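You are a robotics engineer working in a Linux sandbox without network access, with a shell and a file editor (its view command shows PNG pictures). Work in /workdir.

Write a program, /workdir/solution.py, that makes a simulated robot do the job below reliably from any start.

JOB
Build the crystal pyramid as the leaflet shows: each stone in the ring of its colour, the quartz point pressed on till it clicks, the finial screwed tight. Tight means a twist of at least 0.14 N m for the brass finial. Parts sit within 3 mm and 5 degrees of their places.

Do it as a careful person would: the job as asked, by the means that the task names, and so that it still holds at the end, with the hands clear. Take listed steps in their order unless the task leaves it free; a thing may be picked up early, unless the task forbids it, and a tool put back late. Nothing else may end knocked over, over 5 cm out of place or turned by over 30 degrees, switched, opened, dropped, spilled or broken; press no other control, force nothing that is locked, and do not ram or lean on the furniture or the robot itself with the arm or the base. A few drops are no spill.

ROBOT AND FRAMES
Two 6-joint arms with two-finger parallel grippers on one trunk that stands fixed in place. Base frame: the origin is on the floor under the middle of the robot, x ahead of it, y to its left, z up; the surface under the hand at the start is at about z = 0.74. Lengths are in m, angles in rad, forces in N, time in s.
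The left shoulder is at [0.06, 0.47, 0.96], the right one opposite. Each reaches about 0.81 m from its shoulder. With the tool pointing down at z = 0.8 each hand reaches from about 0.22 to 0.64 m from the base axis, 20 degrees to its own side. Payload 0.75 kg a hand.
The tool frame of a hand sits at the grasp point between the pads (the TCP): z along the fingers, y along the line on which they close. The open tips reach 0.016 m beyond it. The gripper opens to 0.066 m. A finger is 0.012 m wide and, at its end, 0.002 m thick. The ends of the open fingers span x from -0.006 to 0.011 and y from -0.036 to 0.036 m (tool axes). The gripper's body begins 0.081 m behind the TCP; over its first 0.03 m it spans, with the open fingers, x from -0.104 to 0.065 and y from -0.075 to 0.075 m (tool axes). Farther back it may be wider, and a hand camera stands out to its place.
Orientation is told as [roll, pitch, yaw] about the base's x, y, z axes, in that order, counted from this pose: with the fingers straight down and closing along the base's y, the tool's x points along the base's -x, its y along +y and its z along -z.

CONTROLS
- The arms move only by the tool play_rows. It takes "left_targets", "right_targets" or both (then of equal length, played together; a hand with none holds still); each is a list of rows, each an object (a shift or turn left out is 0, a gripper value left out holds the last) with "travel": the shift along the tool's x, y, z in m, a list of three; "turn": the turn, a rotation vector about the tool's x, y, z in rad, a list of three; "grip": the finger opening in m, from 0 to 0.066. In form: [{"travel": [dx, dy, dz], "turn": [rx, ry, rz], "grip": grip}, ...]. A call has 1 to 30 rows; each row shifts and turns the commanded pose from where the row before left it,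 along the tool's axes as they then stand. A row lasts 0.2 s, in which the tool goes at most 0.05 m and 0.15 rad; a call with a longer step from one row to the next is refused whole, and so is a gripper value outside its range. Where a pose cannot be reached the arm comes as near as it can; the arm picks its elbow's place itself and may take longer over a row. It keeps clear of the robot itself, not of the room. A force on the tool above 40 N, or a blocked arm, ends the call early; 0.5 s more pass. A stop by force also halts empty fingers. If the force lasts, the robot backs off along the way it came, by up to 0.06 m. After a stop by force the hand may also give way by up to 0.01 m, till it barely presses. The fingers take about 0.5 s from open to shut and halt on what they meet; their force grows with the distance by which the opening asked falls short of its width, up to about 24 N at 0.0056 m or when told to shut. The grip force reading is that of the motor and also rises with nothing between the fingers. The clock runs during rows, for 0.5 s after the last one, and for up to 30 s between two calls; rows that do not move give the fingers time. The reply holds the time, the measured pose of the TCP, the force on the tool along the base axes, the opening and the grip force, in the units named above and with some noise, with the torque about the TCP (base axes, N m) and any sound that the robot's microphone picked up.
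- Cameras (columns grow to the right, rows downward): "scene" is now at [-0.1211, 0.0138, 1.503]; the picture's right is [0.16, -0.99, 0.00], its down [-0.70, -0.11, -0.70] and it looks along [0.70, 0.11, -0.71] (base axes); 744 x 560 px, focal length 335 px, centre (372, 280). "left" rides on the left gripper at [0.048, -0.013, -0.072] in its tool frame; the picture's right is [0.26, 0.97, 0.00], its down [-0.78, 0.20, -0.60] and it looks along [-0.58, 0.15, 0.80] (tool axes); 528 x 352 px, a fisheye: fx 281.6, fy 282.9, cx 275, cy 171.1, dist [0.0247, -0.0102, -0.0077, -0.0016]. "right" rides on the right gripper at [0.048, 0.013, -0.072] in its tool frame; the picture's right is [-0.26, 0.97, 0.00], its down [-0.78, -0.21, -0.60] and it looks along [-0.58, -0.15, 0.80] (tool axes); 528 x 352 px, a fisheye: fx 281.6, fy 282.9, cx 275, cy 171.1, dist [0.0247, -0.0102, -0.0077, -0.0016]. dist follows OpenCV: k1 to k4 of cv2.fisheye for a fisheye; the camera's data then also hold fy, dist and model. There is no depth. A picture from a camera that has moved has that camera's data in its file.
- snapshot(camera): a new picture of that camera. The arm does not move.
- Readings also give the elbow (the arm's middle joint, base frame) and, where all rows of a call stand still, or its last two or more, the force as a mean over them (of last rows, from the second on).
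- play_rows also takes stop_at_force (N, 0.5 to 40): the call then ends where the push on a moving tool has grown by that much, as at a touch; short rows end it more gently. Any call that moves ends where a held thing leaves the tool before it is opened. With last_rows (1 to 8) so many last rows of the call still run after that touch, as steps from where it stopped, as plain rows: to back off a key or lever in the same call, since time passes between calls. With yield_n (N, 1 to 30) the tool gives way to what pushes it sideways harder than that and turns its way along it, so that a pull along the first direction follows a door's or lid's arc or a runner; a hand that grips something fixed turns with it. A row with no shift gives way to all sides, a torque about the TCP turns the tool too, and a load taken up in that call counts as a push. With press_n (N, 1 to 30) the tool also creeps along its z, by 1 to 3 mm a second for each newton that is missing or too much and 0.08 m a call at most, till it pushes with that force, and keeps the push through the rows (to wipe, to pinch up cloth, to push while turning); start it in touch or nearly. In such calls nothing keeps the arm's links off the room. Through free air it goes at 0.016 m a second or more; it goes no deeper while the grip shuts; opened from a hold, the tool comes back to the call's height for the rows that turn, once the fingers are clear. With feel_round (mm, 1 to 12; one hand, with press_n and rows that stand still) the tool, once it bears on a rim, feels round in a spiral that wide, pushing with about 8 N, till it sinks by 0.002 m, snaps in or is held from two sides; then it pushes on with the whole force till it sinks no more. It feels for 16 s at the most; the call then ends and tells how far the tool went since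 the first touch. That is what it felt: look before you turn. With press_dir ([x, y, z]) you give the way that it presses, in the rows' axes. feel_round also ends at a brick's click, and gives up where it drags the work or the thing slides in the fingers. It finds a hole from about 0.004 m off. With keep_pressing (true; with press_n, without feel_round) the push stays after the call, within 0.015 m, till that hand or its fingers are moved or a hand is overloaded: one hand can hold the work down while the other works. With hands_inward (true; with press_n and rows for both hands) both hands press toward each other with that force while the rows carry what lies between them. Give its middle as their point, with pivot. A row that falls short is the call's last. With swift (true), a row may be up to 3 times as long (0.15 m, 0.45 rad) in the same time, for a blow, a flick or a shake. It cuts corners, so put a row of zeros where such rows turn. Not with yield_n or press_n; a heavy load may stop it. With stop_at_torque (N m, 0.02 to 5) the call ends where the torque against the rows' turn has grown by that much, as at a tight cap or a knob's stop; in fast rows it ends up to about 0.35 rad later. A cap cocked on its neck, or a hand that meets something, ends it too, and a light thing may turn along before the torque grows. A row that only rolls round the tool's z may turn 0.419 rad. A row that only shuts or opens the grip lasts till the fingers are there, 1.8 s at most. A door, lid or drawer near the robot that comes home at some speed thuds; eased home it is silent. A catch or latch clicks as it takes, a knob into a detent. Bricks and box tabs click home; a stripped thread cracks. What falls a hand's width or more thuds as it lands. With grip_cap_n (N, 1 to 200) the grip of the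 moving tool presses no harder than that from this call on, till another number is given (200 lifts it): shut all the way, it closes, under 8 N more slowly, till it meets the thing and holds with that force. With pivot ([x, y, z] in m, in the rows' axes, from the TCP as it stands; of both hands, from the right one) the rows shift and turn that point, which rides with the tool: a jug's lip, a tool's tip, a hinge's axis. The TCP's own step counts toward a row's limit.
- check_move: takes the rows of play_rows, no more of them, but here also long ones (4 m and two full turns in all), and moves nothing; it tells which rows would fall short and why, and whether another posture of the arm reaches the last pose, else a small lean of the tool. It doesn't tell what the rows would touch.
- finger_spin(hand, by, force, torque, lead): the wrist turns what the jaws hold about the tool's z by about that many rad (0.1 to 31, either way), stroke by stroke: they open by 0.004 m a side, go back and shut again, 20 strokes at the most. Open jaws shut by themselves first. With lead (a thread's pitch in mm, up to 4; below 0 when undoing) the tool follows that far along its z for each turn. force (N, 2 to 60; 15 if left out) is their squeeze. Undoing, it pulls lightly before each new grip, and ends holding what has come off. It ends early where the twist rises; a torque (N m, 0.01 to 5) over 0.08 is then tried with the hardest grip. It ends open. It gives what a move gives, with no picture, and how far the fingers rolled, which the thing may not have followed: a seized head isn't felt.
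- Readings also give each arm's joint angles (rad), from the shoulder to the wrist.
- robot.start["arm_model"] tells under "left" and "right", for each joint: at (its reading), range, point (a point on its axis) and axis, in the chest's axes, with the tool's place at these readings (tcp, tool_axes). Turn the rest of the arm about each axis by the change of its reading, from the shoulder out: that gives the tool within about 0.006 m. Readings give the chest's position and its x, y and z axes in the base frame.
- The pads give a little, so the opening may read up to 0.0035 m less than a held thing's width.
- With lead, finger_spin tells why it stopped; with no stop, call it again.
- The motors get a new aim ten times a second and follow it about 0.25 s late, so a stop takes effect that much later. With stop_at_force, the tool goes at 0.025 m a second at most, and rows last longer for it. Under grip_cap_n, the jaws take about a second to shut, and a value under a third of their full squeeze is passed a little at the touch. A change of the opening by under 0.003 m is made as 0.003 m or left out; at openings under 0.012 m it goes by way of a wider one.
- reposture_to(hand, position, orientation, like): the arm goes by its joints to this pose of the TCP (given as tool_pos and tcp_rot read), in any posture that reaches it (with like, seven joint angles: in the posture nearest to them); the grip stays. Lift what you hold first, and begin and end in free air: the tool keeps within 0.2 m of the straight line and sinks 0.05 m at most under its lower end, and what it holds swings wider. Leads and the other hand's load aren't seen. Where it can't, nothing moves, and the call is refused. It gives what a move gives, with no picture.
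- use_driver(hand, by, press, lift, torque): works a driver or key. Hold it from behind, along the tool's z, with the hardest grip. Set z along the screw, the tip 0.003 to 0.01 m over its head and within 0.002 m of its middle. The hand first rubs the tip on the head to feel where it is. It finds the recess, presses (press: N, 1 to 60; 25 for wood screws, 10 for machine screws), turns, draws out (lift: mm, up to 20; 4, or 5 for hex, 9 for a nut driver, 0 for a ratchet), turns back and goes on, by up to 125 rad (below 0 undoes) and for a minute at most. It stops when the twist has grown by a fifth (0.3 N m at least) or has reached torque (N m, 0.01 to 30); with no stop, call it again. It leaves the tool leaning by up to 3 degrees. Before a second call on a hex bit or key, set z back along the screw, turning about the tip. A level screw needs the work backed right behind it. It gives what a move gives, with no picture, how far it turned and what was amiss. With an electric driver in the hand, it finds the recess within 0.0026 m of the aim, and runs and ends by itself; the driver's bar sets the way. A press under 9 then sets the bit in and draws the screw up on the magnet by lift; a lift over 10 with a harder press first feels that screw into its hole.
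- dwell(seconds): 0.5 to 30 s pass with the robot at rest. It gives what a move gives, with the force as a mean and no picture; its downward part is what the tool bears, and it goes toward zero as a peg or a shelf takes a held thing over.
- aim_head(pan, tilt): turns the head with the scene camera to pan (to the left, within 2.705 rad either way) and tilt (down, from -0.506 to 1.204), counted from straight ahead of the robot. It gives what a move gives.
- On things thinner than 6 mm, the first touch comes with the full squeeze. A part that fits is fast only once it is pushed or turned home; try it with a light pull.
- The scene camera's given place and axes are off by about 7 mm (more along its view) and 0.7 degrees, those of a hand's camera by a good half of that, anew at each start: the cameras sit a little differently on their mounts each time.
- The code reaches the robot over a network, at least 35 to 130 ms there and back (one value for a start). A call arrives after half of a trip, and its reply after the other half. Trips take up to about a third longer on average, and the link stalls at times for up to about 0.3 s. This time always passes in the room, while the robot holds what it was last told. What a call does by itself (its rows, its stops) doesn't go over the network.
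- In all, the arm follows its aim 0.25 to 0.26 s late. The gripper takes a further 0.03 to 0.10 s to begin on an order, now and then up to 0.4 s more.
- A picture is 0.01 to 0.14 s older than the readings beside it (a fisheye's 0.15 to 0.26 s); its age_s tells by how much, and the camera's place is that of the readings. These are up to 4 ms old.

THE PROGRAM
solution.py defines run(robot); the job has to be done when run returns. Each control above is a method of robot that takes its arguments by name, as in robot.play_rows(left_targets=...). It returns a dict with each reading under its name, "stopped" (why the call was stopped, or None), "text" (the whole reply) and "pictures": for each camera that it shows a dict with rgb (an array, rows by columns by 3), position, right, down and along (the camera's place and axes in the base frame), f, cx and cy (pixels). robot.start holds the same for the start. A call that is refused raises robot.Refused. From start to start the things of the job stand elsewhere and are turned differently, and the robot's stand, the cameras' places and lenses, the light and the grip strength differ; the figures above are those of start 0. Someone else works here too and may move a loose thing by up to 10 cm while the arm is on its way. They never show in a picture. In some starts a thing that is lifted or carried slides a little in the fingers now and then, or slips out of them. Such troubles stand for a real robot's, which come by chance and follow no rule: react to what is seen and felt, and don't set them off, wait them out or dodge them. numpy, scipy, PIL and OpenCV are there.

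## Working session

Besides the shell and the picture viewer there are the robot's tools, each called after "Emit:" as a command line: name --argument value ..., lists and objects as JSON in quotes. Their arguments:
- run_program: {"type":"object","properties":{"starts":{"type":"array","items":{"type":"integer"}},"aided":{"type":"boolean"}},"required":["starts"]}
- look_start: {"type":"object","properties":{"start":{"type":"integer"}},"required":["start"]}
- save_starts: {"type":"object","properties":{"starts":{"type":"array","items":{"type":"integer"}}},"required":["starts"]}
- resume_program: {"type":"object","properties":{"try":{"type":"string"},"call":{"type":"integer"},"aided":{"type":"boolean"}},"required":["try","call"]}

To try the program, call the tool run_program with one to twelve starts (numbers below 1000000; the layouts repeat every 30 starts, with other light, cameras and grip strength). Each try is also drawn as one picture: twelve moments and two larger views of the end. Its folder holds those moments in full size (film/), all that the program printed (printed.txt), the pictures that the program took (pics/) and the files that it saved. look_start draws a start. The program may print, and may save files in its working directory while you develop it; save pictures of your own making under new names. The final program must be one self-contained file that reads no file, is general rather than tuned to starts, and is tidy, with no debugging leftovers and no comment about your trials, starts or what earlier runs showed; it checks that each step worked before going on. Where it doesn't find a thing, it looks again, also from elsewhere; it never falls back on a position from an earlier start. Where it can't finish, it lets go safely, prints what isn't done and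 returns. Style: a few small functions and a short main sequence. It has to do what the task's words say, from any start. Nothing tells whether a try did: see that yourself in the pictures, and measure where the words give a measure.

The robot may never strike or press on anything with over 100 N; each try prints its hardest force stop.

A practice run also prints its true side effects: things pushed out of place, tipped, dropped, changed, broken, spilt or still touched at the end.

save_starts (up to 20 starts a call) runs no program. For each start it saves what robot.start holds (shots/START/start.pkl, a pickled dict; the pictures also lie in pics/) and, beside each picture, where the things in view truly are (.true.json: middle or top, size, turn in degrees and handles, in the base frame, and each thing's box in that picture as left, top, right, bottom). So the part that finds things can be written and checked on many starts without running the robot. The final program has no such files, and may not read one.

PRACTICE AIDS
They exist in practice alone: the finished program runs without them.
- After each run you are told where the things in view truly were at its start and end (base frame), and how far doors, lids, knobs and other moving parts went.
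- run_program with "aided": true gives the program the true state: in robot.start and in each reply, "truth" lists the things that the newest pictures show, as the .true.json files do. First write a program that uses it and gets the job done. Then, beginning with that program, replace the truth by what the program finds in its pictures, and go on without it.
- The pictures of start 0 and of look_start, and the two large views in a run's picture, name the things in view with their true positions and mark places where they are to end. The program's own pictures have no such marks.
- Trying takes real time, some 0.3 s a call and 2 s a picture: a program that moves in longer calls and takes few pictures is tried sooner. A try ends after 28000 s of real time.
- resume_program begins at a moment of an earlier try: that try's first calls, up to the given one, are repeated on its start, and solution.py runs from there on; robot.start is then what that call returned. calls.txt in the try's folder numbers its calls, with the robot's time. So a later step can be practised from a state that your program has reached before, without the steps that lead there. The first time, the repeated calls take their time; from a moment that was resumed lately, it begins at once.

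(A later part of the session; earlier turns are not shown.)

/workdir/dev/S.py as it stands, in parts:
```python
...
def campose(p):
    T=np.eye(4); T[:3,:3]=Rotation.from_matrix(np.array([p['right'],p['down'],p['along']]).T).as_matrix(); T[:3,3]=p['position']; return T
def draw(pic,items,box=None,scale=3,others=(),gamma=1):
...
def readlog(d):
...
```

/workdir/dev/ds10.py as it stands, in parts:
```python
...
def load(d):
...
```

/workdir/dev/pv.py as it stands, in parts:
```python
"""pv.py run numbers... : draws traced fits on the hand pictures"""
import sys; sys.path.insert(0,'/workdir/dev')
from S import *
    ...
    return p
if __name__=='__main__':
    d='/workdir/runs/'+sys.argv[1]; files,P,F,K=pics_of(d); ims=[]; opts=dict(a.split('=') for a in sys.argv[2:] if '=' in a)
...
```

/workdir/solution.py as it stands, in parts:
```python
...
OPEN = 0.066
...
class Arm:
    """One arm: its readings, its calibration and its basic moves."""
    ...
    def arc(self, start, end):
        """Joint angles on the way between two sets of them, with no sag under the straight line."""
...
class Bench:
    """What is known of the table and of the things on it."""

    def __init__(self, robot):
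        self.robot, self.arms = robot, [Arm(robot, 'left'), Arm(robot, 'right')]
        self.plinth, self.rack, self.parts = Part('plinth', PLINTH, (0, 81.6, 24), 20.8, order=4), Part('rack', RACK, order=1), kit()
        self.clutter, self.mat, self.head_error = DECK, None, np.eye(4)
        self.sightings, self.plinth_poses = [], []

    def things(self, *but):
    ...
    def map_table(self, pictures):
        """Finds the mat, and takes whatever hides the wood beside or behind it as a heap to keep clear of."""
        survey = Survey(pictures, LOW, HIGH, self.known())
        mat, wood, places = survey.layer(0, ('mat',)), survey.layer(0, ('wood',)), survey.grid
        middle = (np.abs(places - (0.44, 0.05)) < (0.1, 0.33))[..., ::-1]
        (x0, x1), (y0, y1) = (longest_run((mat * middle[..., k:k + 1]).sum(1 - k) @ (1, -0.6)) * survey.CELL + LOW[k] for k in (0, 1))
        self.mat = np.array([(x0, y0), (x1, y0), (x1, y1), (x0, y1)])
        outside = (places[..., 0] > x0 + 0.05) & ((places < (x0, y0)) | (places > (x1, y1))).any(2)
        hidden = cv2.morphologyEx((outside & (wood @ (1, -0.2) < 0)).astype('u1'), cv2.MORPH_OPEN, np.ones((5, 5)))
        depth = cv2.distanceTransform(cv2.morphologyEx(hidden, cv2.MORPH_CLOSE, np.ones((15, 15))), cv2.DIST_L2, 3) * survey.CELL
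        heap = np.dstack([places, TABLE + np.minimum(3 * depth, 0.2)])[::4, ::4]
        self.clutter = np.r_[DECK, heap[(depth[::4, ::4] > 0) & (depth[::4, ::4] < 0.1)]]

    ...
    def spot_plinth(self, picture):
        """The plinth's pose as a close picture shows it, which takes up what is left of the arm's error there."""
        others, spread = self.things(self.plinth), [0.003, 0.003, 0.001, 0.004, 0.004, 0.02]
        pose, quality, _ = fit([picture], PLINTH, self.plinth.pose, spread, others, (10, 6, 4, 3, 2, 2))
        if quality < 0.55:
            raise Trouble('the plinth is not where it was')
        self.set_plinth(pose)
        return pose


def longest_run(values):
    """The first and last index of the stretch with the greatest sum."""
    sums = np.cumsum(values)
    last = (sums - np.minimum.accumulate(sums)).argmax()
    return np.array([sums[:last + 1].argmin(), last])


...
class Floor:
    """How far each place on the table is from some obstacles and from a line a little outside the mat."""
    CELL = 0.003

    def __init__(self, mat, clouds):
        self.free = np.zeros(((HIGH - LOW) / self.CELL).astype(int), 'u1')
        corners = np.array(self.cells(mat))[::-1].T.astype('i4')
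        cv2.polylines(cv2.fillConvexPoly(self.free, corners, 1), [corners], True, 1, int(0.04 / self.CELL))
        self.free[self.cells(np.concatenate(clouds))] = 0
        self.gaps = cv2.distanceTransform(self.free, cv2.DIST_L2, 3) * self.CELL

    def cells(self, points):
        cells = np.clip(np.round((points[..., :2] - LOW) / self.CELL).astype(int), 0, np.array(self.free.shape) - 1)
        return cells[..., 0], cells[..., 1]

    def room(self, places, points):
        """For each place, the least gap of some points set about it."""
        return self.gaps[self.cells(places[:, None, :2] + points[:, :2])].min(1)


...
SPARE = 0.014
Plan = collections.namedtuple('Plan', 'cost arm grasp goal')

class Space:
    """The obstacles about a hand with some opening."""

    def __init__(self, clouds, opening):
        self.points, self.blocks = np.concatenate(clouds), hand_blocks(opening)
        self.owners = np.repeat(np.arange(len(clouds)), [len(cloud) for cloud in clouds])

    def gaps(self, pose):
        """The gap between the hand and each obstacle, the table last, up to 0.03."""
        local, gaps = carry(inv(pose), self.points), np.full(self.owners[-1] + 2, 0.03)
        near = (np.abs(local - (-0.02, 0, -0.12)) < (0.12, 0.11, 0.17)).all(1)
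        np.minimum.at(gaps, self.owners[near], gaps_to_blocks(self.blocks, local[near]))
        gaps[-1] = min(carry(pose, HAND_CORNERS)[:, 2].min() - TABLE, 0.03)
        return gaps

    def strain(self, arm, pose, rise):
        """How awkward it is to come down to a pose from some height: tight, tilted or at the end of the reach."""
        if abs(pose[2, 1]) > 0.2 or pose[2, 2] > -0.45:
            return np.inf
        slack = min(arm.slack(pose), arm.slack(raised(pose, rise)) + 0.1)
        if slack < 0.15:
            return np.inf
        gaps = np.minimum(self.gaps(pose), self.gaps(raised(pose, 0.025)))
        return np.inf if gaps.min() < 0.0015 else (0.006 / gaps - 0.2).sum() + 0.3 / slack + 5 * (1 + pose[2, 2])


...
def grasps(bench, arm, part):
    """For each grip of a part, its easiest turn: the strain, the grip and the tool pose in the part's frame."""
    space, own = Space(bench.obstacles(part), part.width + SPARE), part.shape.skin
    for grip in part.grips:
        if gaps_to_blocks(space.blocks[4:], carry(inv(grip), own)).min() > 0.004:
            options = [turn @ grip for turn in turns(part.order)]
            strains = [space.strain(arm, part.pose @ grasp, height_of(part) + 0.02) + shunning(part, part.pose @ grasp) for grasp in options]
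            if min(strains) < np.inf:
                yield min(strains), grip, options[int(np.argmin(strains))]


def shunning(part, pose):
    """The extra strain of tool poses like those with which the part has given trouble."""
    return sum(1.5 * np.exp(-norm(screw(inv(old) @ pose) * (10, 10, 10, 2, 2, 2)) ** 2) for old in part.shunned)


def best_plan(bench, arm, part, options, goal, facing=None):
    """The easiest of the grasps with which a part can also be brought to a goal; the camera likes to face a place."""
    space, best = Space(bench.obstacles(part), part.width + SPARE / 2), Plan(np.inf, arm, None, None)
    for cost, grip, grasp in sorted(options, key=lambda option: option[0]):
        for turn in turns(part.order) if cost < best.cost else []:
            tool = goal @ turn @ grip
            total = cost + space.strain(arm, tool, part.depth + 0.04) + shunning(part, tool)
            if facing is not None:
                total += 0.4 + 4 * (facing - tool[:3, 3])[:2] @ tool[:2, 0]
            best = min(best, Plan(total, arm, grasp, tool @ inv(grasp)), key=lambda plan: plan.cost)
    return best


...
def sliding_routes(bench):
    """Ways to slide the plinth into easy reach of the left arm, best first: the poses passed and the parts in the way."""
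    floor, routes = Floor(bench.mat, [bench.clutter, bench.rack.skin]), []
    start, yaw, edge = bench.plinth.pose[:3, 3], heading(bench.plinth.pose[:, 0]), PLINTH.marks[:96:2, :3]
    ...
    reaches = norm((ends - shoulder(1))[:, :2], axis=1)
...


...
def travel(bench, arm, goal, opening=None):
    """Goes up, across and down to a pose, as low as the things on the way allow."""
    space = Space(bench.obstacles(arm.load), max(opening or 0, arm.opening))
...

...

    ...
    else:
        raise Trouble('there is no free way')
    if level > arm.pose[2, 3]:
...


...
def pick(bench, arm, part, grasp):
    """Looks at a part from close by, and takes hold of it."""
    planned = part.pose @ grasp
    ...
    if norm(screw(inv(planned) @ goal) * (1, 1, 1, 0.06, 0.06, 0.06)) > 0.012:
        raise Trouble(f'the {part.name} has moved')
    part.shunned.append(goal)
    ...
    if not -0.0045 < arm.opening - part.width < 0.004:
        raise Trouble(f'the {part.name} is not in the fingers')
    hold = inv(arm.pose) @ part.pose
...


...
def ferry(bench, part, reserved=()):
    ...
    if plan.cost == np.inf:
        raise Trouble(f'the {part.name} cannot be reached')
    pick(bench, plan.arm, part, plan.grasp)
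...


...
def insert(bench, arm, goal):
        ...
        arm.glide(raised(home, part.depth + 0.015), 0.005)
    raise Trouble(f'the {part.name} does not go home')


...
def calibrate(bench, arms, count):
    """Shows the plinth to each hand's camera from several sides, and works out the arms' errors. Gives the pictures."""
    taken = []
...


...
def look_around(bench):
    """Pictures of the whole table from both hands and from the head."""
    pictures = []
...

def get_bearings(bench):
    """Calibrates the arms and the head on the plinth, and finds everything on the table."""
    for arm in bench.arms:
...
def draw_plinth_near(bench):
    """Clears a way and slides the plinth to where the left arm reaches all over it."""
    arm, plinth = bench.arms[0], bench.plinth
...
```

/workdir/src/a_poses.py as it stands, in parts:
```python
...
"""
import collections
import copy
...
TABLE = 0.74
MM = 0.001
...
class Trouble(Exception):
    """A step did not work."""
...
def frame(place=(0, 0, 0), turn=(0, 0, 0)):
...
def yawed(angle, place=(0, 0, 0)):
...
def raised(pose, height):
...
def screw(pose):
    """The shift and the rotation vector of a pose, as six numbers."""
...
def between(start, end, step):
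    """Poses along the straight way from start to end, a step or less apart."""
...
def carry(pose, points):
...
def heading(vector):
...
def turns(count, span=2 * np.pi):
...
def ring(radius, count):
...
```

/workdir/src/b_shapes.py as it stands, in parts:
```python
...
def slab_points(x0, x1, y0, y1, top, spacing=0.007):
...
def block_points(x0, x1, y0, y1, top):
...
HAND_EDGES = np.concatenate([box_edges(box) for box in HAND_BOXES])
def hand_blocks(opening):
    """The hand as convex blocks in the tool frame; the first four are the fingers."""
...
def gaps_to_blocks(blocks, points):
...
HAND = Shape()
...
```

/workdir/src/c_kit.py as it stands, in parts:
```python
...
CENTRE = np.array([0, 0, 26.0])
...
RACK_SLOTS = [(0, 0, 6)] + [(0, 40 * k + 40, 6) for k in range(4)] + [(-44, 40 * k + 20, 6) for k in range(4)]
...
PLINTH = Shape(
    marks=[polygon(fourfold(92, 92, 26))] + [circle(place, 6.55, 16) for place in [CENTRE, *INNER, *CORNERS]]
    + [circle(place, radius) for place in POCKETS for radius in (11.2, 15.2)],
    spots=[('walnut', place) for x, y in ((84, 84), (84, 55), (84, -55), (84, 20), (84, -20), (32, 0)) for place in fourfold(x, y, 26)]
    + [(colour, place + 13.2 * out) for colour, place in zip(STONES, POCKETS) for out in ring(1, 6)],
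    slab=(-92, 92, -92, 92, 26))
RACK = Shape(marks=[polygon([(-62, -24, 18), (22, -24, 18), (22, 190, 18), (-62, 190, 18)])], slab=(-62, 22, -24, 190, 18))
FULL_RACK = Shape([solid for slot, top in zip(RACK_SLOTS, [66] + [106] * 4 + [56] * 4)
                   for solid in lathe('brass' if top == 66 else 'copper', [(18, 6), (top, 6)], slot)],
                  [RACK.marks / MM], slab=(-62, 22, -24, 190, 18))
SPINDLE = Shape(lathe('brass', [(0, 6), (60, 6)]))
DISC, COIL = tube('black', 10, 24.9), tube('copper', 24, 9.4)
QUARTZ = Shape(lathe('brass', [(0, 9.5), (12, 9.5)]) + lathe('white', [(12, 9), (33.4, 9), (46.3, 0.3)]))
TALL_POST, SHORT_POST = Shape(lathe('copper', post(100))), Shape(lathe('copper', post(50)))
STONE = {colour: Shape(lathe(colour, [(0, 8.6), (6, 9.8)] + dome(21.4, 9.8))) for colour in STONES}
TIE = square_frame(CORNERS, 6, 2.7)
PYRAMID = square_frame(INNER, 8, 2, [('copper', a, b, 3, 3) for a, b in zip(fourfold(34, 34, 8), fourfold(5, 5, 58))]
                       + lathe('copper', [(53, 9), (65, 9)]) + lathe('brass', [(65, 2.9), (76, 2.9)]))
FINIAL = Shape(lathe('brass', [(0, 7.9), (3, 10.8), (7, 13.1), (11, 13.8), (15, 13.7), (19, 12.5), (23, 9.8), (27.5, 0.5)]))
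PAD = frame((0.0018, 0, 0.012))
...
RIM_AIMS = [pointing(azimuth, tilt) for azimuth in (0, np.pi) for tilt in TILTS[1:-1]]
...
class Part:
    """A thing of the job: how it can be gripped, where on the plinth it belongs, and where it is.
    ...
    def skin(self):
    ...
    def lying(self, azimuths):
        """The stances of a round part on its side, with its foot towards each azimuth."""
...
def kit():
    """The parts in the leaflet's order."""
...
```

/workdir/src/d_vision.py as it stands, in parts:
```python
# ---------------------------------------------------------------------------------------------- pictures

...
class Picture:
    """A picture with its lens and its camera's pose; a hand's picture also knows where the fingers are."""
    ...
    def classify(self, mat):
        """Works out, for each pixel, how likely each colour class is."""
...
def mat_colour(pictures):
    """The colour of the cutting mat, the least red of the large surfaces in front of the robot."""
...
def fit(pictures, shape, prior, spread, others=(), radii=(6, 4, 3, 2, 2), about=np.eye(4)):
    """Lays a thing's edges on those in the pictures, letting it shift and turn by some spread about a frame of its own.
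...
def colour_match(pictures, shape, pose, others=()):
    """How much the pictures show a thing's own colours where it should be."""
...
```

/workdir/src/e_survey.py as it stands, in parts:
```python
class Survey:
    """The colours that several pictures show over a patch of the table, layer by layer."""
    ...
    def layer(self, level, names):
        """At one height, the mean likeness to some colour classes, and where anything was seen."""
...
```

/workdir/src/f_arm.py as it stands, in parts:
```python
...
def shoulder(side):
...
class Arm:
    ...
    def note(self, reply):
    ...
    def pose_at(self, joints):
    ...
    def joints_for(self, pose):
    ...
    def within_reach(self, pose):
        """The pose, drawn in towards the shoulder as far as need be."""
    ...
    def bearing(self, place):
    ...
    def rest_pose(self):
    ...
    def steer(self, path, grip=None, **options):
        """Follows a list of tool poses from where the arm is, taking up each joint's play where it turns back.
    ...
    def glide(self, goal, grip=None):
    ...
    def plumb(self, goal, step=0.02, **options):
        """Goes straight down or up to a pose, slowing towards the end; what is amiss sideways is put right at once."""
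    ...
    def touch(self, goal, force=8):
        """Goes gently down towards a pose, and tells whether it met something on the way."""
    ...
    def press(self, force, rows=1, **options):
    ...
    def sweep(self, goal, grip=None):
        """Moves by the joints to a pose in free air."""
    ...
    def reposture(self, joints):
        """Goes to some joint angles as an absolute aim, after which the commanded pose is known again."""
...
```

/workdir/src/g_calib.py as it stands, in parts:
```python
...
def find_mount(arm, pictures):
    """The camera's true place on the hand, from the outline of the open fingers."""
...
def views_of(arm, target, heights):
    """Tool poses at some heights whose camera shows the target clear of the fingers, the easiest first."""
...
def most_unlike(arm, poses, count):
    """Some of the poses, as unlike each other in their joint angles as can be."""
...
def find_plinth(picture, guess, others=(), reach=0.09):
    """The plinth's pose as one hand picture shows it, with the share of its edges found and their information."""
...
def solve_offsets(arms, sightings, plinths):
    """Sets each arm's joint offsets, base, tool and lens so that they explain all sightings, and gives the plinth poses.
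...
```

```bash
cd /workdir && cat > src/h_bench.py <<'E'
# ---------------------------------------------------------------------------------------------- the bench

LOW, HIGH = np.array([0.15, -0.6]), np.array([0.82, 0.68])
OWN_BODY = np.concatenate([block_points(0.1, 0.16, -0.6, 0.6, 0.1)[::3] + (0, 0, TABLE)]
                          + [ring(0.075, 24) + (0.06, 0.47 * side, z) for side in (1, -1) for z in np.arange(0.86, 1.05, 0.02)])


def best_first(pairs):
    return sorted(pairs, key=lambda pair: -pair[0])


def cheapest_first(pairs):
    return sorted(pairs, key=lambda pair: pair[0])


def upright(pose):
    return yawed(heading(pose[:, 0]), (*pose[:2, 3], TABLE))


def longest_run(values):
    """The first and last index of the stretch with the greatest sum."""
    sums = np.cumsum(values)
    last = (sums - np.minimum.accumulate(sums)).argmax()
    return np.array([sums[:last + 1].argmin(), last])


class Bench:
    """What is known of the table and of the things on it."""

    def __init__(self, robot):
        self.robot, self.arms = robot, [Arm(robot, 'left'), Arm(robot, 'right')]
        self.plinth = Part('plinth', PLINTH, (0, 81.6, 24), 22, order=4, aims=RIM_AIMS)
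        self.rack, self.parts = Part('rack', RACK, order=1), kit()
        self.clutter, self.mat, self.head_error, self.berth = OWN_BODY, None, np.eye(4), np.zeros(2)
        self.sightings, self.plinth_poses = [], []

    def other(self, arm):
        return self.arms[arm is self.arms[0]]

    def things(self, *but):
        return [thing for thing in (self.plinth, self.rack, *self.parts) if thing.pose is not None and thing not in but]

    def obstacles(self, *but):
        return [self.clutter] + [thing.skin for thing in self.things(*but)]

    def known(self, *but):
        return np.concatenate([np.zeros((0, 3))] + self.obstacles(*but)[1:])

    def put(self, thing, pose):
        """Notes where a thing is; what is fitted to the plinth goes with it."""
        thing.pose = upright(pose) if thing is self.plinth else pose
        for part in self.parts:
            if part.fitted:
                part.pose = self.plinth.pose @ part.seat

    def head_picture(self):
        data = self.robot.snapshot(camera='scene')['pictures']['scene']
        axes = Rotation.from_matrix(np.array([data['right'], data['down'], data['along']]).T)
        picture = Picture(data, self.head_error @ frame(data['position'], axes.as_rotvec()))
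        picture.classify(mat_colour([picture]))
        return picture

    def map_table(self, pictures):
        """Finds the mat, and takes whatever hides the wood beside or behind it as a heap to keep clear of."""
        survey = Survey(pictures, LOW, HIGH, self.known())
        mat, wood, places = survey.layer(0, ('mat',)), survey.layer(0, ('wood',)), survey.grid
        middle = (np.abs(places - (0.44, 0.05)) < (0.1, 0.33))[..., ::-1]
        (x0, x1), (y0, y1) = (longest_run((mat * middle[..., k:k + 1]).sum(1 - k) @ (1, -0.6)) * survey.CELL + LOW[k] for k in (0, 1))
        self.mat = np.array([(x0, y0), (x1, y0), (x1, y1), (x0, y1)])
        outside = (places[..., 0] > x0 + 0.05) & ((places < (x0, y0)) | (places > (x1, y1))).any(2)
        hidden = cv2.morphologyEx((outside & (wood @ (1, -0.2) < 0)).astype('u1'), cv2.MORPH_OPEN, np.ones((5, 5)))
        depth = cv2.distanceTransform(cv2.morphologyEx(hidden, cv2.MORPH_CLOSE, np.ones((15, 15))), cv2.DIST_L2, 3) * survey.CELL
        heap = np.dstack([places, TABLE + np.minimum(3 * depth, 0.2)])[::4, ::4]
        self.clutter = np.r_[OWN_BODY, heap[(depth[::4, ::4] > 0) & (depth[::4, ::4] < 0.1)]]
        self.arms[0].left_bound = max(y1 + 0.27, 0.6)

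    def weigh(self, thing, pictures, guess, loose=False, shape=None):
        """Fits a resting thing to some pictures, starting from a guess. Gives the weight of the evidence and the pose."""
        shape, others, points = shape or thing.shape, self.things(thing), carry(guess, thing.shape.skin)
        lean = 0.25 if loose else 0.04 if thing.shape in RACKED else 0.002
        spread, foot = [0.01, 0.01, 0.008 if loose else 0.001, lean, lean, 0.1], frame((*points[:, :2].mean(0), points[:, 2].min()))
        radii = (12, 8, 6, 4, 3, 2, 2)[len(pictures) > 3:]
        pose, quality, _ = fit(pictures, shape, guess, spread, others, radii, inv(guess) @ foot)
        return quality * colour_match(pictures, shape, pose, others), pose

    def search(self, thing, pictures, stances, about=None, level=0.0, shape=None):
        """Searches the table, or the part of it about a pose, for a thing. Gives pairs of evidence and pose, the best first."""
        low, high = (LOW, HIGH) if about is None else (about[:2, 3] - 0.15, about[:2, 3] + 0.15)
        known = self.known(thing, self.plinth, self.rack) if level else self.known(thing)
        likely, found = list(Survey(pictures, low, high, known).search(shape or thing.shape, stances, 4, level)), []
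        for score, rough in likely:
            if score >= 0.6 * likely[0][0]:
                evidence, pose = self.weigh(thing, pictures, rough, level > 0, shape)
                found.append((evidence * min(score / 0.4, 1), pose))
        return best_first(found)

    def spot(self, thing, pictures):
        """Brings a resting thing's pose up to date from close pictures; it may have been moved some way."""
        evidence, pose = self.weigh(thing, pictures, thing.pose)
        if evidence < 0.45:
            stances = [frame((*-thing.pose[:2, 3], -TABLE)) @ thing.pose] if thing.order > 4 else thing.stances
            evidence, pose = best_first([(1.2 * evidence, pose)] + self.search(thing, pictures, stances, thing.pose))[0]
        if evidence < 0.3:
            raise Trouble(f'the {thing.name} is not where it was')
        self.put(thing, pose)

    def spot_plinth(self, picture):
        """The plinth's pose as a close picture shows it, which takes up what is left of the arm's error there."""
        others = self.things(self.plinth) + [arm for arm in self.arms if arm.mount is not picture.mount]
        for _ in range(2):
            pose, quality, _ = fit([picture], PLINTH, self.plinth.pose, [0.003, 0.003, 0.001, 0.004, 0.004, 0.02], others, (14, 10, 6, 4, 3, 2, 2))
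            if quality > 0.55:
                self.put(self.plinth, pose)
                return pose
            self.spot(self.plinth, [picture])
        raise Trouble('the plinth does not show clearly')

    def in_seat(self, part, pictures):
        """Tells whether some pictures show a part in its place on the plinth."""
        seat, others = self.plinth.pose @ part.seat, self.things(part)
        pose, quality, _ = fit(pictures, part.shape, seat, [0.0012] * 3 + [0.012] * 3, others, (8, 6, 4, 3, 2, 2))
        astray = norm(carry(pose, part.shape.skin) - carry(seat, part.shape.skin), axis=1).max()
        return quality > 0.45 and colour_match(pictures, part.shape, pose, others) > 0.35 and astray < 0.0045


class Floor:
    """How far each place on the table is from some obstacles and from a line a little outside the mat."""
    CELL = 0.003

    def __init__(self, mat, clouds):
        self.free = np.zeros(((HIGH - LOW) / self.CELL).astype(int), 'u1')
        corners = np.array(self.cells(mat))[::-1].T.astype('i4')
        cv2.polylines(cv2.fillConvexPoly(self.free, corners, 1), [corners], True, 1, int(0.04 / self.CELL))
        self.free[self.cells(np.concatenate(clouds))] = 0
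        self.gaps = cv2.distanceTransform(self.free, cv2.DIST_L2, 3) * self.CELL

    def cells(self, points):
        cells = np.clip(np.round((points[..., :2] - LOW) / self.CELL).astype(int), 0, np.array(self.free.shape) - 1)
        return cells[..., 0], cells[..., 1]

    def room(self, places, points):
        """For each place, the least gap of some points set about it."""
        return self.gaps[self.cells(places[:, None, :2] + points[:, :2])].min(1)


E
python3 - <<'E'
def sub(f,a,b):
    s=open(f).read(); assert s.count(a)==1,(f,a); open(f,'w').write(s.replace(a,b))
sub('/workdir/src/c_kit.py','''STONE = {''','''RACKED = (SPINDLE, TALL_POST, SHORT_POST)
STONE = {''')
E
cat > src/i_plan.py <<'E'
# ---------------------------------------------------------------------------------------------- planning

SPARE_TO_TAKE, SPARE_TO_LEAVE = 0.012, 0.008
Plan = collections.namedtuple('Plan', 'cost arm grasp goal')
NO_PLAN = Plan(np.inf, None, None, None)


class Space:
    """The obstacles about a hand with some opening."""

    def __init__(self, clouds, opening):
        self.points, self.blocks = np.concatenate(clouds), hand_blocks(opening)
        self.owners = np.repeat(np.arange(len(clouds)), [len(cloud) for cloud in clouds])

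    def gaps(self, pose):
        """The gap between the hand and each obstacle, the table last, up to 0.03."""
        local, gaps = carry(inv(pose), self.points), np.full(self.owners[-1] + 2, 0.03)
        near = (np.abs(local - (-0.02, 0, -0.12)) < (0.12, 0.11, 0.17)).all(1)
        np.minimum.at(gaps, self.owners[near], gaps_to_blocks(self.blocks, local[near]))
        gaps[-1] = min(carry(pose, HAND_EDGES)[:, 2].min() - TABLE, 0.03)
        return gaps

    def strain(self, arm, pose, rise):
        """How awkward it is to come down to a pose from some height: tight, tilted or at the end of the reach."""
        if abs(pose[2, 1]) > 0.35 or pose[2, 2] > -0.5:
            return np.inf
        slack = arm.slack(pose)
        if slack < 0.15 or arm.slack(raised(pose, rise)) < 0.05:
            return np.inf
        gaps = np.minimum(self.gaps(pose), self.gaps(raised(pose, 0.025)))
        return np.inf if gaps.min() < 0.0015 else (0.006 / gaps - 0.2).sum() + 0.3 / slack + 5 * (1 + pose[2, 2])


def shunning(part, pose):
    """The extra strain of tool poses like those with which the part has given trouble."""
    return sum(2 * np.exp(-norm(screw(inv(old) @ pose) * (10, 10, 10, 2, 2, 2)) ** 2) for old in part.shunned)


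def grasps(bench, arm, part):
    """For each grip of a part, its easiest turn: the strain, the grip and the tool pose in the part's frame."""
    space = Space(bench.obstacles(part), part.width + SPARE_TO_TAKE)
    for grip in part.grips:
        if gaps_to_blocks(space.blocks[4:], carry(inv(grip), part.shape.skin)).min() > 0.004:
            options = [turn @ grip for turn in turns(part.order)]
            strains = [space.strain(arm, part.pose @ grasp, 0.04) + shunning(part, part.pose @ grasp) for grasp in options]
            if min(strains) < np.inf:
                yield min(strains), grip, options[int(np.argmin(strains))]


def best_plan(bench, arm, part, options, goal, facing=None):
    """The easiest of the grasps with which a part can also be brought to a goal; the camera likes to face a place."""
    space, best = Space(bench.obstacles(part), part.width + SPARE_TO_LEAVE), NO_PLAN
    for cost, grip, grasp in cheapest_first(options):
        for turn in turns(part.order) if cost < best.cost else []:
            tool = goal @ turn @ grip
            total = cost + space.strain(arm, tool, part.depth + 0.04) + shunning(part, tool)
            if facing is not None:
                total += 0.4 + 4 * (facing - tool[:3, 3])[:2] @ tool[:2, 0]
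            if total < best.cost:
                best = Plan(total, arm, grasp, tool @ inv(grasp))
    return best


def seating_plan(bench, part):
    """The easiest way to take a part to its seat; the finial has to be held straight, to be spun."""
    plans = []
    for arm in bench.arms:
        options = [option for option in grasps(bench, arm, part) if part.shape is not FINIAL or option[1][2, 2] < -0.999]
        plans.append(best_plan(bench, arm, part, options, bench.plinth.pose @ part.seat, bench.plinth.pose[:3, 3]))
    return cheapest_first(plans)[0]


def free_spots(bench, arm, part, stances, reserved):
    """A few resting poses for a part with room about them, within reach of an arm and handy for the left one."""
    floor, places = Floor(bench.mat, bench.obstacles(part) + list(reserved)), slab_points(0.22, 0.66, -0.4, 0.56, TABLE, 0.012)
    left, own = (norm((places - shoulder(side))[:, :2], axis=1) - norm(part.pinch[:2]) for side in (1, arm.side))
    moved = norm((places - part.pose[:3, 3])[:, :2], axis=1)
    costs = moved + 8 * np.maximum([left - 0.48, own - 0.56, 0.32 - left, 0.27 - places[:, 0], 0.04 - moved], 0).sum(0)
    spots, chosen = [], []
    for stance in stances:
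        room = floor.room(places, carry(stance, part.shape.skin[::len(part.shape.skin) // 60]))
        spots += [(costs[k] + 0.02 / min(room[k], 0.05), frame(places[k]) @ stance) for k in np.flatnonzero(room > 0.016)]
    for cost, spot in cheapest_first(spots)[:400]:
        if all(norm(spot[:2] - other[:2]) > 0.04 for _, other in chosen):
            chosen.append((cost, spot))
    return chosen[:6]


def resting_plan(bench, part, options, reserved=()):
    """The easiest way to stand a part somewhere handy with one of each arm's grasps; failing that, to lay it down."""
    standing = turns(1 if part.order > 4 else 4, np.pi / 2)
    for stances in (standing, part.lying([bench.arms[0].bearing(part.pose[:3, 3])])):
        plans = []
        for arm, own in options.items():
            for cost, spot in free_spots(bench, arm, part, stances, reserved) if own else []:
                plan = best_plan(bench, arm, part, own, spot)
                plans.append(plan._replace(cost=plan.cost + 2 * cost))
        if any(plan.arm for plan in plans):
            return cheapest_first(plans)[0]
    return NO_PLAN


def ferry_plan(bench, part, reserved=()):
    return resting_plan(bench, part, {arm: list(grasps(bench, arm, part)) for arm in bench.arms}, reserved)


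def sliding_routes(bench):
    """Ways to slide the plinth into easy reach of the left arm, best first: the poses passed and the parts in the way."""
    floor, routes = Floor(bench.mat, [bench.clutter, bench.rack.skin]), []
    start, yaw, edge = bench.plinth.pose[:3, 3], heading(bench.plinth.pose[:, 0]), PLINTH.marks[:96:2, :3]
    loose = [(part, part.skin[::5]) for part in bench.parts if not part.fitted and part.pose is not None]
    ends, margins = slab_points(0.28, 0.54, -0.05, 0.4, TABLE, 0.01), np.r_[0.02 * np.linspace(0, 1, 14) ** 0.5, 0.028]
    reaches = norm((ends - shoulder(1))[:, :2], axis=1)
    drawbacks = 4 * np.maximum(reaches - 0.43, 0) + 5 * np.maximum(0.34 - ends[:, 0], 0)
    for end_yaw in (yaw, np.round(yaw / (np.pi / 2)) * np.pi / 2):
        rooms = floor.room(ends, carry(yawed(end_yaw), edge))
        for k, share in itertools.product(np.flatnonzero((np.abs(reaches - 0.44) < 0.05) & (rooms > 0.016)), (0.5, 0.75, 1)):
            via = start + (ends[k] - start) * (share, 1 - share, 0)
            places = np.r_[np.linspace(start, via, 8), np.linspace(via, ends[k], 8)[1:]]
            route = [yawed(np.interp(n, (1, 8), (yaw, end_yaw)), place) for n, place in enumerate(places)]
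            gaps = floor.gaps[floor.cells(np.array([carry(pose, edge) for pose in route]))].min(1)
            if gaps.min() >= min(gaps[0] - 0.001, 0.012):
                back = inv(route)[:, :2]
                blocking = [part for part, points in loose
                            if (np.abs(back[..., :3] @ points.T + back[..., 3:]).max(1).min(1) < 0.092 + margins).any()]
                cost = norm(np.diff(places, axis=0), axis=1).sum() + 0.1 * len(blocking) + 0.1 * abs(end_yaw - yaw)
                routes.append((cost + drawbacks[k] + 0.003 / rooms[k], route, blocking))
    return [route[1:] for route in cheapest_first(routes)]


def sliding_plan(bench, arm):
    """The best route for the plinth along which a grip on its rim lasts: the route, the parts in the way and the grasp."""
    plinth = bench.plinth
    for route, blocking in sliding_routes(bench)[:60]:
        space, options = Space(bench.obstacles(plinth, *blocking), plinth.width + SPARE_TO_LEAVE), []
        for grasp in (turn @ grip for turn in turns(4) for grip in plinth.grips):
            if all(arm.slack(pose @ grasp) > 0.15 for pose in route):
                strains = [space.strain(arm, pose @ grasp, 0.04) for pose in route[::2]]
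                options.append((np.mean(strains) + shunning(plinth, route[0] @ grasp), grasp))
        cost, grasp = cheapest_first(options + [(np.inf, None)])[0]
        if cost < np.inf and all(any(grasps(bench, left_or_right, part)) for part in blocking for left_or_right in ()):
            return route, blocking, grasp
    return None


E
python3 - <<'E'
def sub(f,a,b):
    s=open(f).read(); assert s.count(a)==1,(f,a); open(f,'w').write(s.replace(a,b))
sub('/workdir/src/i_plan.py','''all(any(grasps(bench, left_or_right, part)) for part in blocking for left_or_right in ())''','''all(any(next(grasps(bench, hand, part), None) for hand in bench.arms) for part in blocking)''')
E
cat > src/j_moves.py <<'E'
# ---------------------------------------------------------------------------------------------- getting about and looking

def travel(bench, arm, goal, opening=None):
    """Goes up, across and down to a pose, as low as the things on the way allow."""
    space = Space(bench.obstacles(arm.load), max(opening or 0, arm.opening))
    tree, lowest = KDTree(space.points), carry(arm.hold, arm.load.shape.skin[::3]) if arm.load else PAD[None, :3, 3]

    def free(joints):
        pose = arm.pose_at(joints)
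        points = carry(pose, lowest)
        return min(space.gaps(pose).min(), tree.query(points)[0].min(), points[:, 2].min() - TABLE, arm.room(joints) + 0.018) > 0.022

    for level in np.arange(0.78, 1.14, 0.015):
        up, over = (raised(pose, max(level - pose[2, 3], 0)) for pose in (arm.pose, goal))
        if all(map(free, arm.arc(*(arm.joints_for(arm.within_reach(pose)) for pose in (up, over))))):
            break
    else:
        raise Trouble('there is no free way')
    if level > arm.pose[2, 3]:
        arm.plumb(up)
    arm.sweep(arm.within_reach(over), opening)
    if level > goal[2, 3]:
        arm.plumb(raised(goal, max(arm.pose[2, 3] - goal[2, 3] - 0.004, 0)), 0.004)
        arm.plumb(goal)


def park(bench, arm):
    if norm(arm.pose[:3, 3] - arm.rest_pose()[:3, 3]) > 0.04:
        travel(bench, arm, arm.rest_pose())


def look_from(bench, arm, pose):
    park(bench, bench.other(arm))
    travel(bench, arm, pose, OPEN)
    return arm.picture()


def clear_views(bench, arm, target, heights):
    space = Space(bench.obstacles(), OPEN)
    return [view for view in views_of(arm, target, heights) if space.gaps(view).min() > 0.025]


def look_around(bench):
    """Pictures of the whole table from both hands and from the head."""
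    pictures = []
    for arm in bench.arms:
        for x, y in ((0.3, 0.36), (0.6, 0.38), (0.58, 0.1), (0.3, 0.1)):
            pictures += [look_from(bench, arm, view) for view in clear_views(bench, arm, np.array([x, y * arm.side, TABLE]), (1.0,))[:1]]
        park(bench, arm)
    return pictures + [bench.head_picture()]


def look_at(bench, thing, count):
    """Close pictures of a thing from several sides."""
    target = thing.skin.mean(0)
    for arm, height in itertools.product(bench.arms[::1 if target[1] > -0.05 else -1], (0.08, 0.12, 0.17, 0.22)):
        views = clear_views(bench, arm, target, (target[2] + height + (0.08 if thing.shape.blocks else 0),))
        if len(views) >= 3 * count:
            return [look_from(bench, arm, view) for view in most_unlike(arm, views[:8 * count], count)]
    return []


def lookout(bench, arm, part, pose):
    """The lowest pose behind a grasp at which the open hand is clear of the part and of all else."""
    space, back = Space(bench.obstacles(), OPEN), pose[:3, 2] * (0.6, 0.6, 1) / pose[2, 2]
    rise = part.skin[:, 2].max() + 0.025 - (pose @ PAD)[2, 3]
    while rise < 0.25 and min(space.gaps(frame(rise * back) @ pose).min(), arm.room(arm.joints_for(frame(rise * back) @ pose))) < 0.015:
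        rise += 0.01
    return arm.within_reach(frame(rise * back) @ pose)


# ---------------------------------------------------------------------------------------------- taking and placing

def pick(bench, arm, part, grasp):
    """Looks at a part from close by, and takes hold of it."""
    planned = part.pose @ grasp
    part.shunned.append(planned)
    bench.spot(part, [look_from(bench, arm, lookout(bench, arm, part, planned))])
    goal, part.last_rest = part.pose @ grasp, part.pose
    if norm(screw(inv(planned) @ goal) * (1, 1, 1, 0.06, 0.06, 0.06)) > 0.012:
        raise Trouble(f'the {part.name} has moved')
    arm.glide(raised(goal, arm.pose[2, 3] - goal[2, 3]), part.width + SPARE_TO_TAKE)
    arm.plumb(raised(goal, part.skin[:, 2].max() + 0.012 - (goal @ PAD)[2, 3]), 0.006)
    for gap in (0.005, 0, 0):
        if arm.pose[2, 3] - goal[2, 3] > gap + 0.001 and arm.touch(raised(goal, gap), 12 if gap else 8):
            break
    if arm.pose[2, 3] - goal[2, 3] > 0.005:
        raise Trouble(f'the fingers do not get down to the {part.name}')
    arm.grip(0)
    if not -0.0055 < arm.opening - part.width < 0.003:
        arm.grip(max(arm.opening, part.width) + SPARE_TO_LEAVE)
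        raise Trouble(f'the {part.name} is not in the fingers')
    off = screw(inv(arm.pose @ PAD) @ goal @ PAD) * (1, 0, 1, 0, 1, 0)
    arm.load, arm.heard = part, ''
    arm.hold = arm.first_hold = PAD @ frame(off[:3], off[3:]) @ inv(grasp @ PAD)


def lift(bench, plan, part):
    pick(bench, plan.arm, part, plan.grasp)
    plan.arm.plumb(raised(plan.arm.pose, 0.02), 0.004)


def check_load(bench, arm, picture):
    """Sees how the held part sits in the fingers: as it was taken, or shifted and turned between them."""
    part, pads = arm.load, inv(arm.first_hold) @ PAD
    own = picture.mount is arm.mount
    others, snug = bench.things(part) + ([] if own else [arm]), [0.001, 0.0003, 0.0015, 0.006, 0.04, 0.01] if own else [0.003] * 3 + [0.06] * 3
    pose, quality, _ = fit([picture], part.shape, arm.pose @ arm.first_hold, snug, others, (12, 8, 6, 4, 3, 2, 2), pads)
    slid, better, _ = fit([picture], part.shape, part.pose, np.hypot(snug, [0.004, 0, 0.008, 0, 0.25, 0]), others, (26, 18, 12, 8, 6, 4, 3, 2, 2), pads)
    if better > max(quality + 0.08, 0.45):
        pose, quality, arm.first_hold = slid, better, inv(arm.pose) @ slid
    if quality > 0.4:
        part.pose, arm.hold = pose, inv(arm.pose) @ pose


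def let_go(bench, arm):
    """Opens the fingers and withdraws to where the camera sees the part."""
    part, arm.load = arm.load, None
    arm.grip(arm.opening + 0.0014 + SPARE_TO_LEAVE)
    view = lookout(bench, arm, part, arm.pose)
    arm.plumb(raised(arm.pose, view[2, 3] - arm.pose[2, 3]), 0.01)
    arm.glide(view, OPEN)


def set_down(bench, arm, goal):
    """Rests the held part on the table."""
    part = arm.load
    travel(bench, arm, raised(goal, 0.025) @ inv(arm.hold))
    check_load(bench, arm, arm.picture())
    arm.plumb(raised(goal, 0.008) @ inv(arm.hold), 0.005)
    arm.touch(raised(goal, -0.004) @ inv(arm.hold), 6)
    part.pose = part.last_rest = frame((part.pose - goal)[:3, 3] * (1, 1, 0)) @ goal
    let_go(bench, arm)
    bench.spot(part, [arm.picture()])


def ferry(bench, part, reserved=()):
    """Moves a part to a handier place on the table."""
    plan = ferry_plan(bench, part, reserved)
    if plan is NO_PLAN:
        raise Trouble(f'the {part.name} cannot be reached')
    lift(bench, plan, part)
    set_down(bench, plan.arm, plan.goal)


def put_aside(bench, arm):
    """Frees a hand of what it holds."""
    if arm.load is bench.plinth:
        let_go(bench, arm)
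    elif arm.load:
        park(bench, bench.other(arm))
        plan = resting_plan(bench, arm.load, {arm: [(0, inv(arm.hold), inv(arm.hold))]})
        set_down(bench, arm, arm.load.last_rest if plan is NO_PLAN else plan.goal)


def post_watcher(bench, arm):
    """Brings the other hand's camera to where it sees the plinth and this hand's load, and gives that arm."""
    watcher, holder = bench.other(arm), KDTree(carry(arm.pose, HAND.skin)[:, :2])
    for view in clear_views(bench, watcher, carry(bench.plinth.pose, np.array([0, 0, 0.05])), (0.92, 0.96)):
        if holder.query(carry(view, HAND.skin)[:, :2])[0].min() > 0.07:
            travel(bench, watcher, view, OPEN)
            return watcher
    raise Trouble('there is no place to watch from')


def aim(bench, arm, watcher, place):
    """Looks at the held part and its mate, and gives the tool pose at which the part is home."""
    part, picture = arm.load, watcher.picture()
    goal = bench.spot_plinth(picture) @ place
    check_load(bench, arm, picture)
    if part.shape is FINIAL:
        roof = bench.parts[-2]
        seen, quality, _ = fit([picture], PYRAMID, roof.pose, [0.0015, 0.0015, 0.0005, 0.004, 0.004, 0.03], bench.things(roof))
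        goal = frame(carry(seen, inv(roof.pose)[:3] @ goal[:, 3]) - goal[:3, 3]) @ goal if quality > 0.5 else goal
    home = goal @ inv(arm.hold)
    if norm(goal[:2, 3] - part.pose[:2, 3]) > 0.025 or arm.slack(home) < 0.03:
        raise Trouble(f'the place of the {part.name} is out of reach')
    if Space(bench.obstacles(part), part.width).gaps(home).min() < 0:
        raise Trouble(f'the {part.name} sits askew in the fingers')
    return home


def still_to_go(bench, arm, watcher, home):
    """How far the highest lagging point of the held part is above its place."""
    part, seated = arm.load, carry(home @ arm.hold, arm.load.shape.skin)
    if watcher is not arm:
        check_load(bench, arm, watcher.picture())
    return (part.skin - seated)[:, 2].max()


def insert(bench, arm, goal):
    """Puts the held part into or onto its mate, feeling for the hole if need be. Gives the arm that watches it."""
    part, place, enough = arm.load, inv(bench.plinth.pose) @ goal, min(arm.load.depth / 2, 0.007)
    part.shunned.append(goal @ inv(arm.hold))
    travel(bench, arm, raised(goal, part.depth + 0.024) @ inv(arm.hold))
    watcher = post_watcher(bench, arm) if part.shape is TIE else arm
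    for _ in range(4):
        for gap in (0.013, 0.006):
            home = aim(bench, arm, watcher, place)
            arm.plumb(raised(home, part.depth + gap), 0.004)
        if not arm.touch(raised(home, part.depth + 0.002)):
            arm.touch(raised(home, -0.005))
        if part.shape is FINIAL:
            return watcher
        if watcher is arm and still_to_go(bench, arm, watcher, home) > enough:
            arm.press(8, feel_round=4)
        if still_to_go(bench, arm, watcher, home) < enough:
            return watcher
        arm.plumb(raised(home, part.depth + 0.024), 0.005)
    raise Trouble(f'the {part.name} does not go home')


def click_home(arm):
    for force in (26, 30, 30):
        if 'snap' not in arm.heard:
            arm.press(force, 20)
    if 'snap' not in arm.heard:
        raise Trouble('the quartz point does not click')


def screw_tight(bench, arm):
    part, arm.load = arm.load, None
    for _ in range(2):
        arm.note(bench.robot.finger_spin(hand=arm.name, by=31, force=20, torque=0.2, lead=1.0))
        arm.picture()
    arm.load, arm.adrift, arm.sent = part, True, arm.joints


E
cat > src/k_job.py <<'E'
# ---------------------------------------------------------------------------------------------- the job

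def calibrate(bench, arms, count):
    """Shows the plinth to each hand's camera from several sides, and works out the arms' errors. Gives the pictures."""
    taken = []
    for arm in arms:
        views = most_unlike(arm, clear_views(bench, arm, carry(bench.plinth.pose, CENTRE * MM), (0.915, 0.98)), count)
        pictures = [look_from(bench, arm, view) for view in views]
        if arm.mat is None:
            arm.mount = arm.lens = find_mount(arm, pictures)
            arm.mat = mat_colour(pictures)
            for picture in pictures:
                picture.mount = arm.mount
                picture.classify(arm.mat)
        taken += [(arm, picture) for picture in pictures]
    bench.plinth_poses.append(bench.plinth.pose)
    unused = list(taken)
    for _ in range(3):
        for arm, picture in list(unused):
            picture.pose = arm.pose_at(picture.joints) @ arm.lens
            pose, quality, information = find_plinth(picture, bench.plinth.pose, bench.things(bench.plinth))
            if quality > 0.65:
                bench.sightings.append((arm, picture.joints, len(bench.plinth_poses) - 1, inv(picture.pose) @ pose, information))
                unused.remove((arm, picture))
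        bench.put(bench.plinth, solve_offsets(bench.arms, bench.sightings, bench.plinth_poses)[-1])
    for arm, picture in taken:
        picture.pose = arm.pose_at(picture.joints) @ arm.lens
    return [picture for _, picture in taken]


def get_bearings(bench):
    """Calibrates the arms and the head on the plinth, and finds everything on the table."""
    plinth, rack = bench.plinth, bench.rack
    for arm in bench.arms:
        arm.reposture(arm.joints_for(arm.rest_pose()))
    bench.robot.aim_head(pan=0.05, tilt=0.9)
    head = bench.head_picture()
    rough = bench.search(plinth, [head], plinth.stances)[0][1]
    bench.put(plinth, rough)
    bench.map_table([head])
    pictures = calibrate(bench, bench.arms[::-1], 7)
    bench.head_error = plinth.pose @ inv(fit([head], PLINTH, rough, [0.01] * 5 + [0.02], radii=(3, 2, 2))[0]) @ bench.head_error
    pictures += look_around(bench)
    rack.pose = upright(bench.search(rack, pictures, rack.stances, shape=FULL_RACK)[0][1])
    for part, slot in zip([part for part in bench.parts if part.shape in RACKED], RACK_SLOTS):
        part.pose = rack.pose @ frame(np.array(slot) * MM)
    for part in sorted(bench.parts, key=lambda part: (part.order > 4, part.shape in (DISC, QUARTZ))):
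        if part.pose is None:
            evidence, pose = bench.search(part, pictures, part.stances)[0]
            part.pose = upright(pose) if evidence > 0.15 else None
    bench.map_table(pictures)


def look_for(bench, part, pictures):
    """Searches everywhere for a part that has gone, standing or lying, and looks closely at the likeliest places."""
    if part.fast and all(earlier.fitted for earlier in bench.parts[:bench.parts.index(part)]) and bench.in_seat(part, pictures[-3:]):
        part.fitted, part.pose = True, bench.plinth.pose @ part.seat
        return
    stances = part.stances + part.lying(np.linspace(0, 2 * np.pi, 48, endpoint=False))
    guesses = bench.search(part, pictures, stances) + bench.search(part, pictures, stances, level=0.026)
    guesses += [bench.weigh(part, pictures, part.last_rest)] if part.last_rest is not None else []
    for _, guess in best_first(guesses)[:4]:
        part.pose = guess
        close, middle = look_at(bench, part, 2) or pictures, carry(guess, np.array([0, 0, part.height / 2]))
        starts = [guess] if guess[2, 2] > 0.7 else [guess, yawed(np.pi, middle) @ frame(-middle) @ guess]
        evidence, pose = best_first(bench.weigh(part, close, start, loose=True) for start in starts)[0]
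        if evidence > 0.35:
            part.pose = upright(pose) if pose[2, 2] > 0.98 and abs(pose[2, 3] - TABLE) < 0.003 else pose
            return
    part.pose = None


def take_stock(bench):
    """Looks the table over, and finds again whatever is no longer where it was."""
    pictures = look_around(bench) + look_at(bench, bench.plinth, 3)
    bench.spot(bench.plinth, pictures)
    loose = [part for part in bench.parts if not part.fitted]
    for part in loose:
        if part.pose is not None:
            evidence, pose = bench.weigh(part, pictures, part.pose)
            part.last_rest, part.pose = part.pose, part.pose if evidence > 0.25 and norm(pose[:3, 3] - part.pose[:3, 3]) < 0.008 else None
    for part in loose:
        if part.pose is None:
            look_for(bench, part, pictures)


def draw_plinth_near(bench):
    """Clears a way and slides the plinth to where the left arm reaches all over it."""
    arm, plinth = bench.arms[0], bench.plinth
    plan = sliding_plan(bench, arm) if norm(plinth.pose[:2, 3] - bench.berth) > 0.03 else None
    if plan and norm(plan[0][-1][:2, 3] - plinth.pose[:2, 3]) > 0.02:
        route, blocking, grasp = plan
        for part in blocking:
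            ferry(bench, part, [carry(pose, PLINTH.skin) for pose in route])
        pick(bench, arm, plinth, grasp)
        arm.steer([step for before, after in zip(route, route[1:]) for step in between(before @ inv(arm.hold), after @ inv(arm.hold), 0.008)])
        bench.put(plinth, plinth.pose)
        let_go(bench, arm)
        calibrate(bench, [arm], 6)
    bench.berth = plinth.pose[:2, 3]


def fit_part(bench, part):
    """Brings a part within reach, seats it, makes it fast and checks that it sits."""
    if part.fitted:
        return
    if part.pose is None:
        raise Trouble(f'the {part.name} is not to be seen')
    draw_plinth_near(bench)
    for _ in range(4):
        plan = seating_plan(bench, part)
        if plan is not NO_PLAN:
            break
        ferry(bench, part)
    else:
        raise Trouble(f'the {part.name} cannot be brought to its place')
    lift(bench, plan, part)
    watcher = insert(bench, plan.arm, plan.goal)
    if part.shape is QUARTZ:
        click_home(plan.arm)
    if part.shape is FINIAL:
        screw_tight(bench, plan.arm)
    part.fast = True
    let_go(bench, plan.arm)
    picture, part.pose = watcher.picture(), None
    bench.spot_plinth(picture)
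    if not bench.in_seat(part, [picture]):
        raise Trouble(f'the {part.name} does not seem to sit in its place')
    part.fitted, part.pose = True, bench.plinth.pose @ part.seat
    if watcher is not plan.arm:
        park(bench, watcher)


def persist(bench, step, *details):
    """Does a step; after a trouble it frees the hands, takes stock and tries again."""
    for attempt in range(6):
        try:
            if attempt and bench.rack.pose is not None:
                for arm in bench.arms:
                    put_aside(bench, arm)
                take_stock(bench)
            return step(bench, *details)
        except (Trouble, bench.robot.Refused) as trouble:
            print(f'Trouble: {trouble}.')
    raise Trouble('too many tries have failed')


def inspect(bench):
    """Looks at the finished pyramid from several sides, and gives the parts that do not show in their places."""
    pictures = look_at(bench, bench.plinth, 3)
    bench.spot(bench.plinth, pictures)
    return [part for part in bench.parts[1:] if not bench.in_seat(part, pictures)]


def run(robot):
    bench = Bench(robot)
    try:
        persist(bench, get_bearings)
        for part in bench.parts:
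            persist(bench, fit_part, part)
        amiss = persist(bench, inspect)
    except Trouble:
        amiss = [part for part in bench.parts if not part.fitted]
    for step, arm in itertools.product((put_aside, park), bench.arms):
        with contextlib.suppress(Trouble, robot.Refused):
            step(bench, arm)
    print('Not done: ' + ', '.join(part.name for part in amiss) + '.' if amiss else 'The pyramid is built.')
E
sed -i 's/^import collections$/import collections\nimport contextlib/' src/a_poses.py
cat > dev/dry.py <<'E'
import sys; sys.path.insert(0,'/workdir/dev')
from S import *
class R: pass
def mk(L,offsets=None):
    r=R(); r.start=readlog('/workdir/runs/010_start30')[0][3]; b=Bench(r); b.mat,b.clutter,poses=L[:3]
    c=b.clutter; b.clutter=np.r_[OWN_BODY,c[c[:,0]>0.2]]; b.arms[0].left_bound=max(b.mat[2,1]+0.27,0.6)
    for t,p in zip([b.plinth,b.rack]+b.parts,poses): t.pose=p
    if len(L)>3:
        for a,o in zip(b.arms,L[3]): a.offsets=o
    return b
def tilt(plan): return round(np.degrees(np.arctan2(-plan.grasp[2,0],-plan.grasp[2,2]) if abs(plan.grasp[2,1])<0.01 else 0))
def dry(b):
    pl=sliding_plan(b,b.arms[0]); out=[]
    if pl:
        route,blk,g=pl
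        for p in blk:
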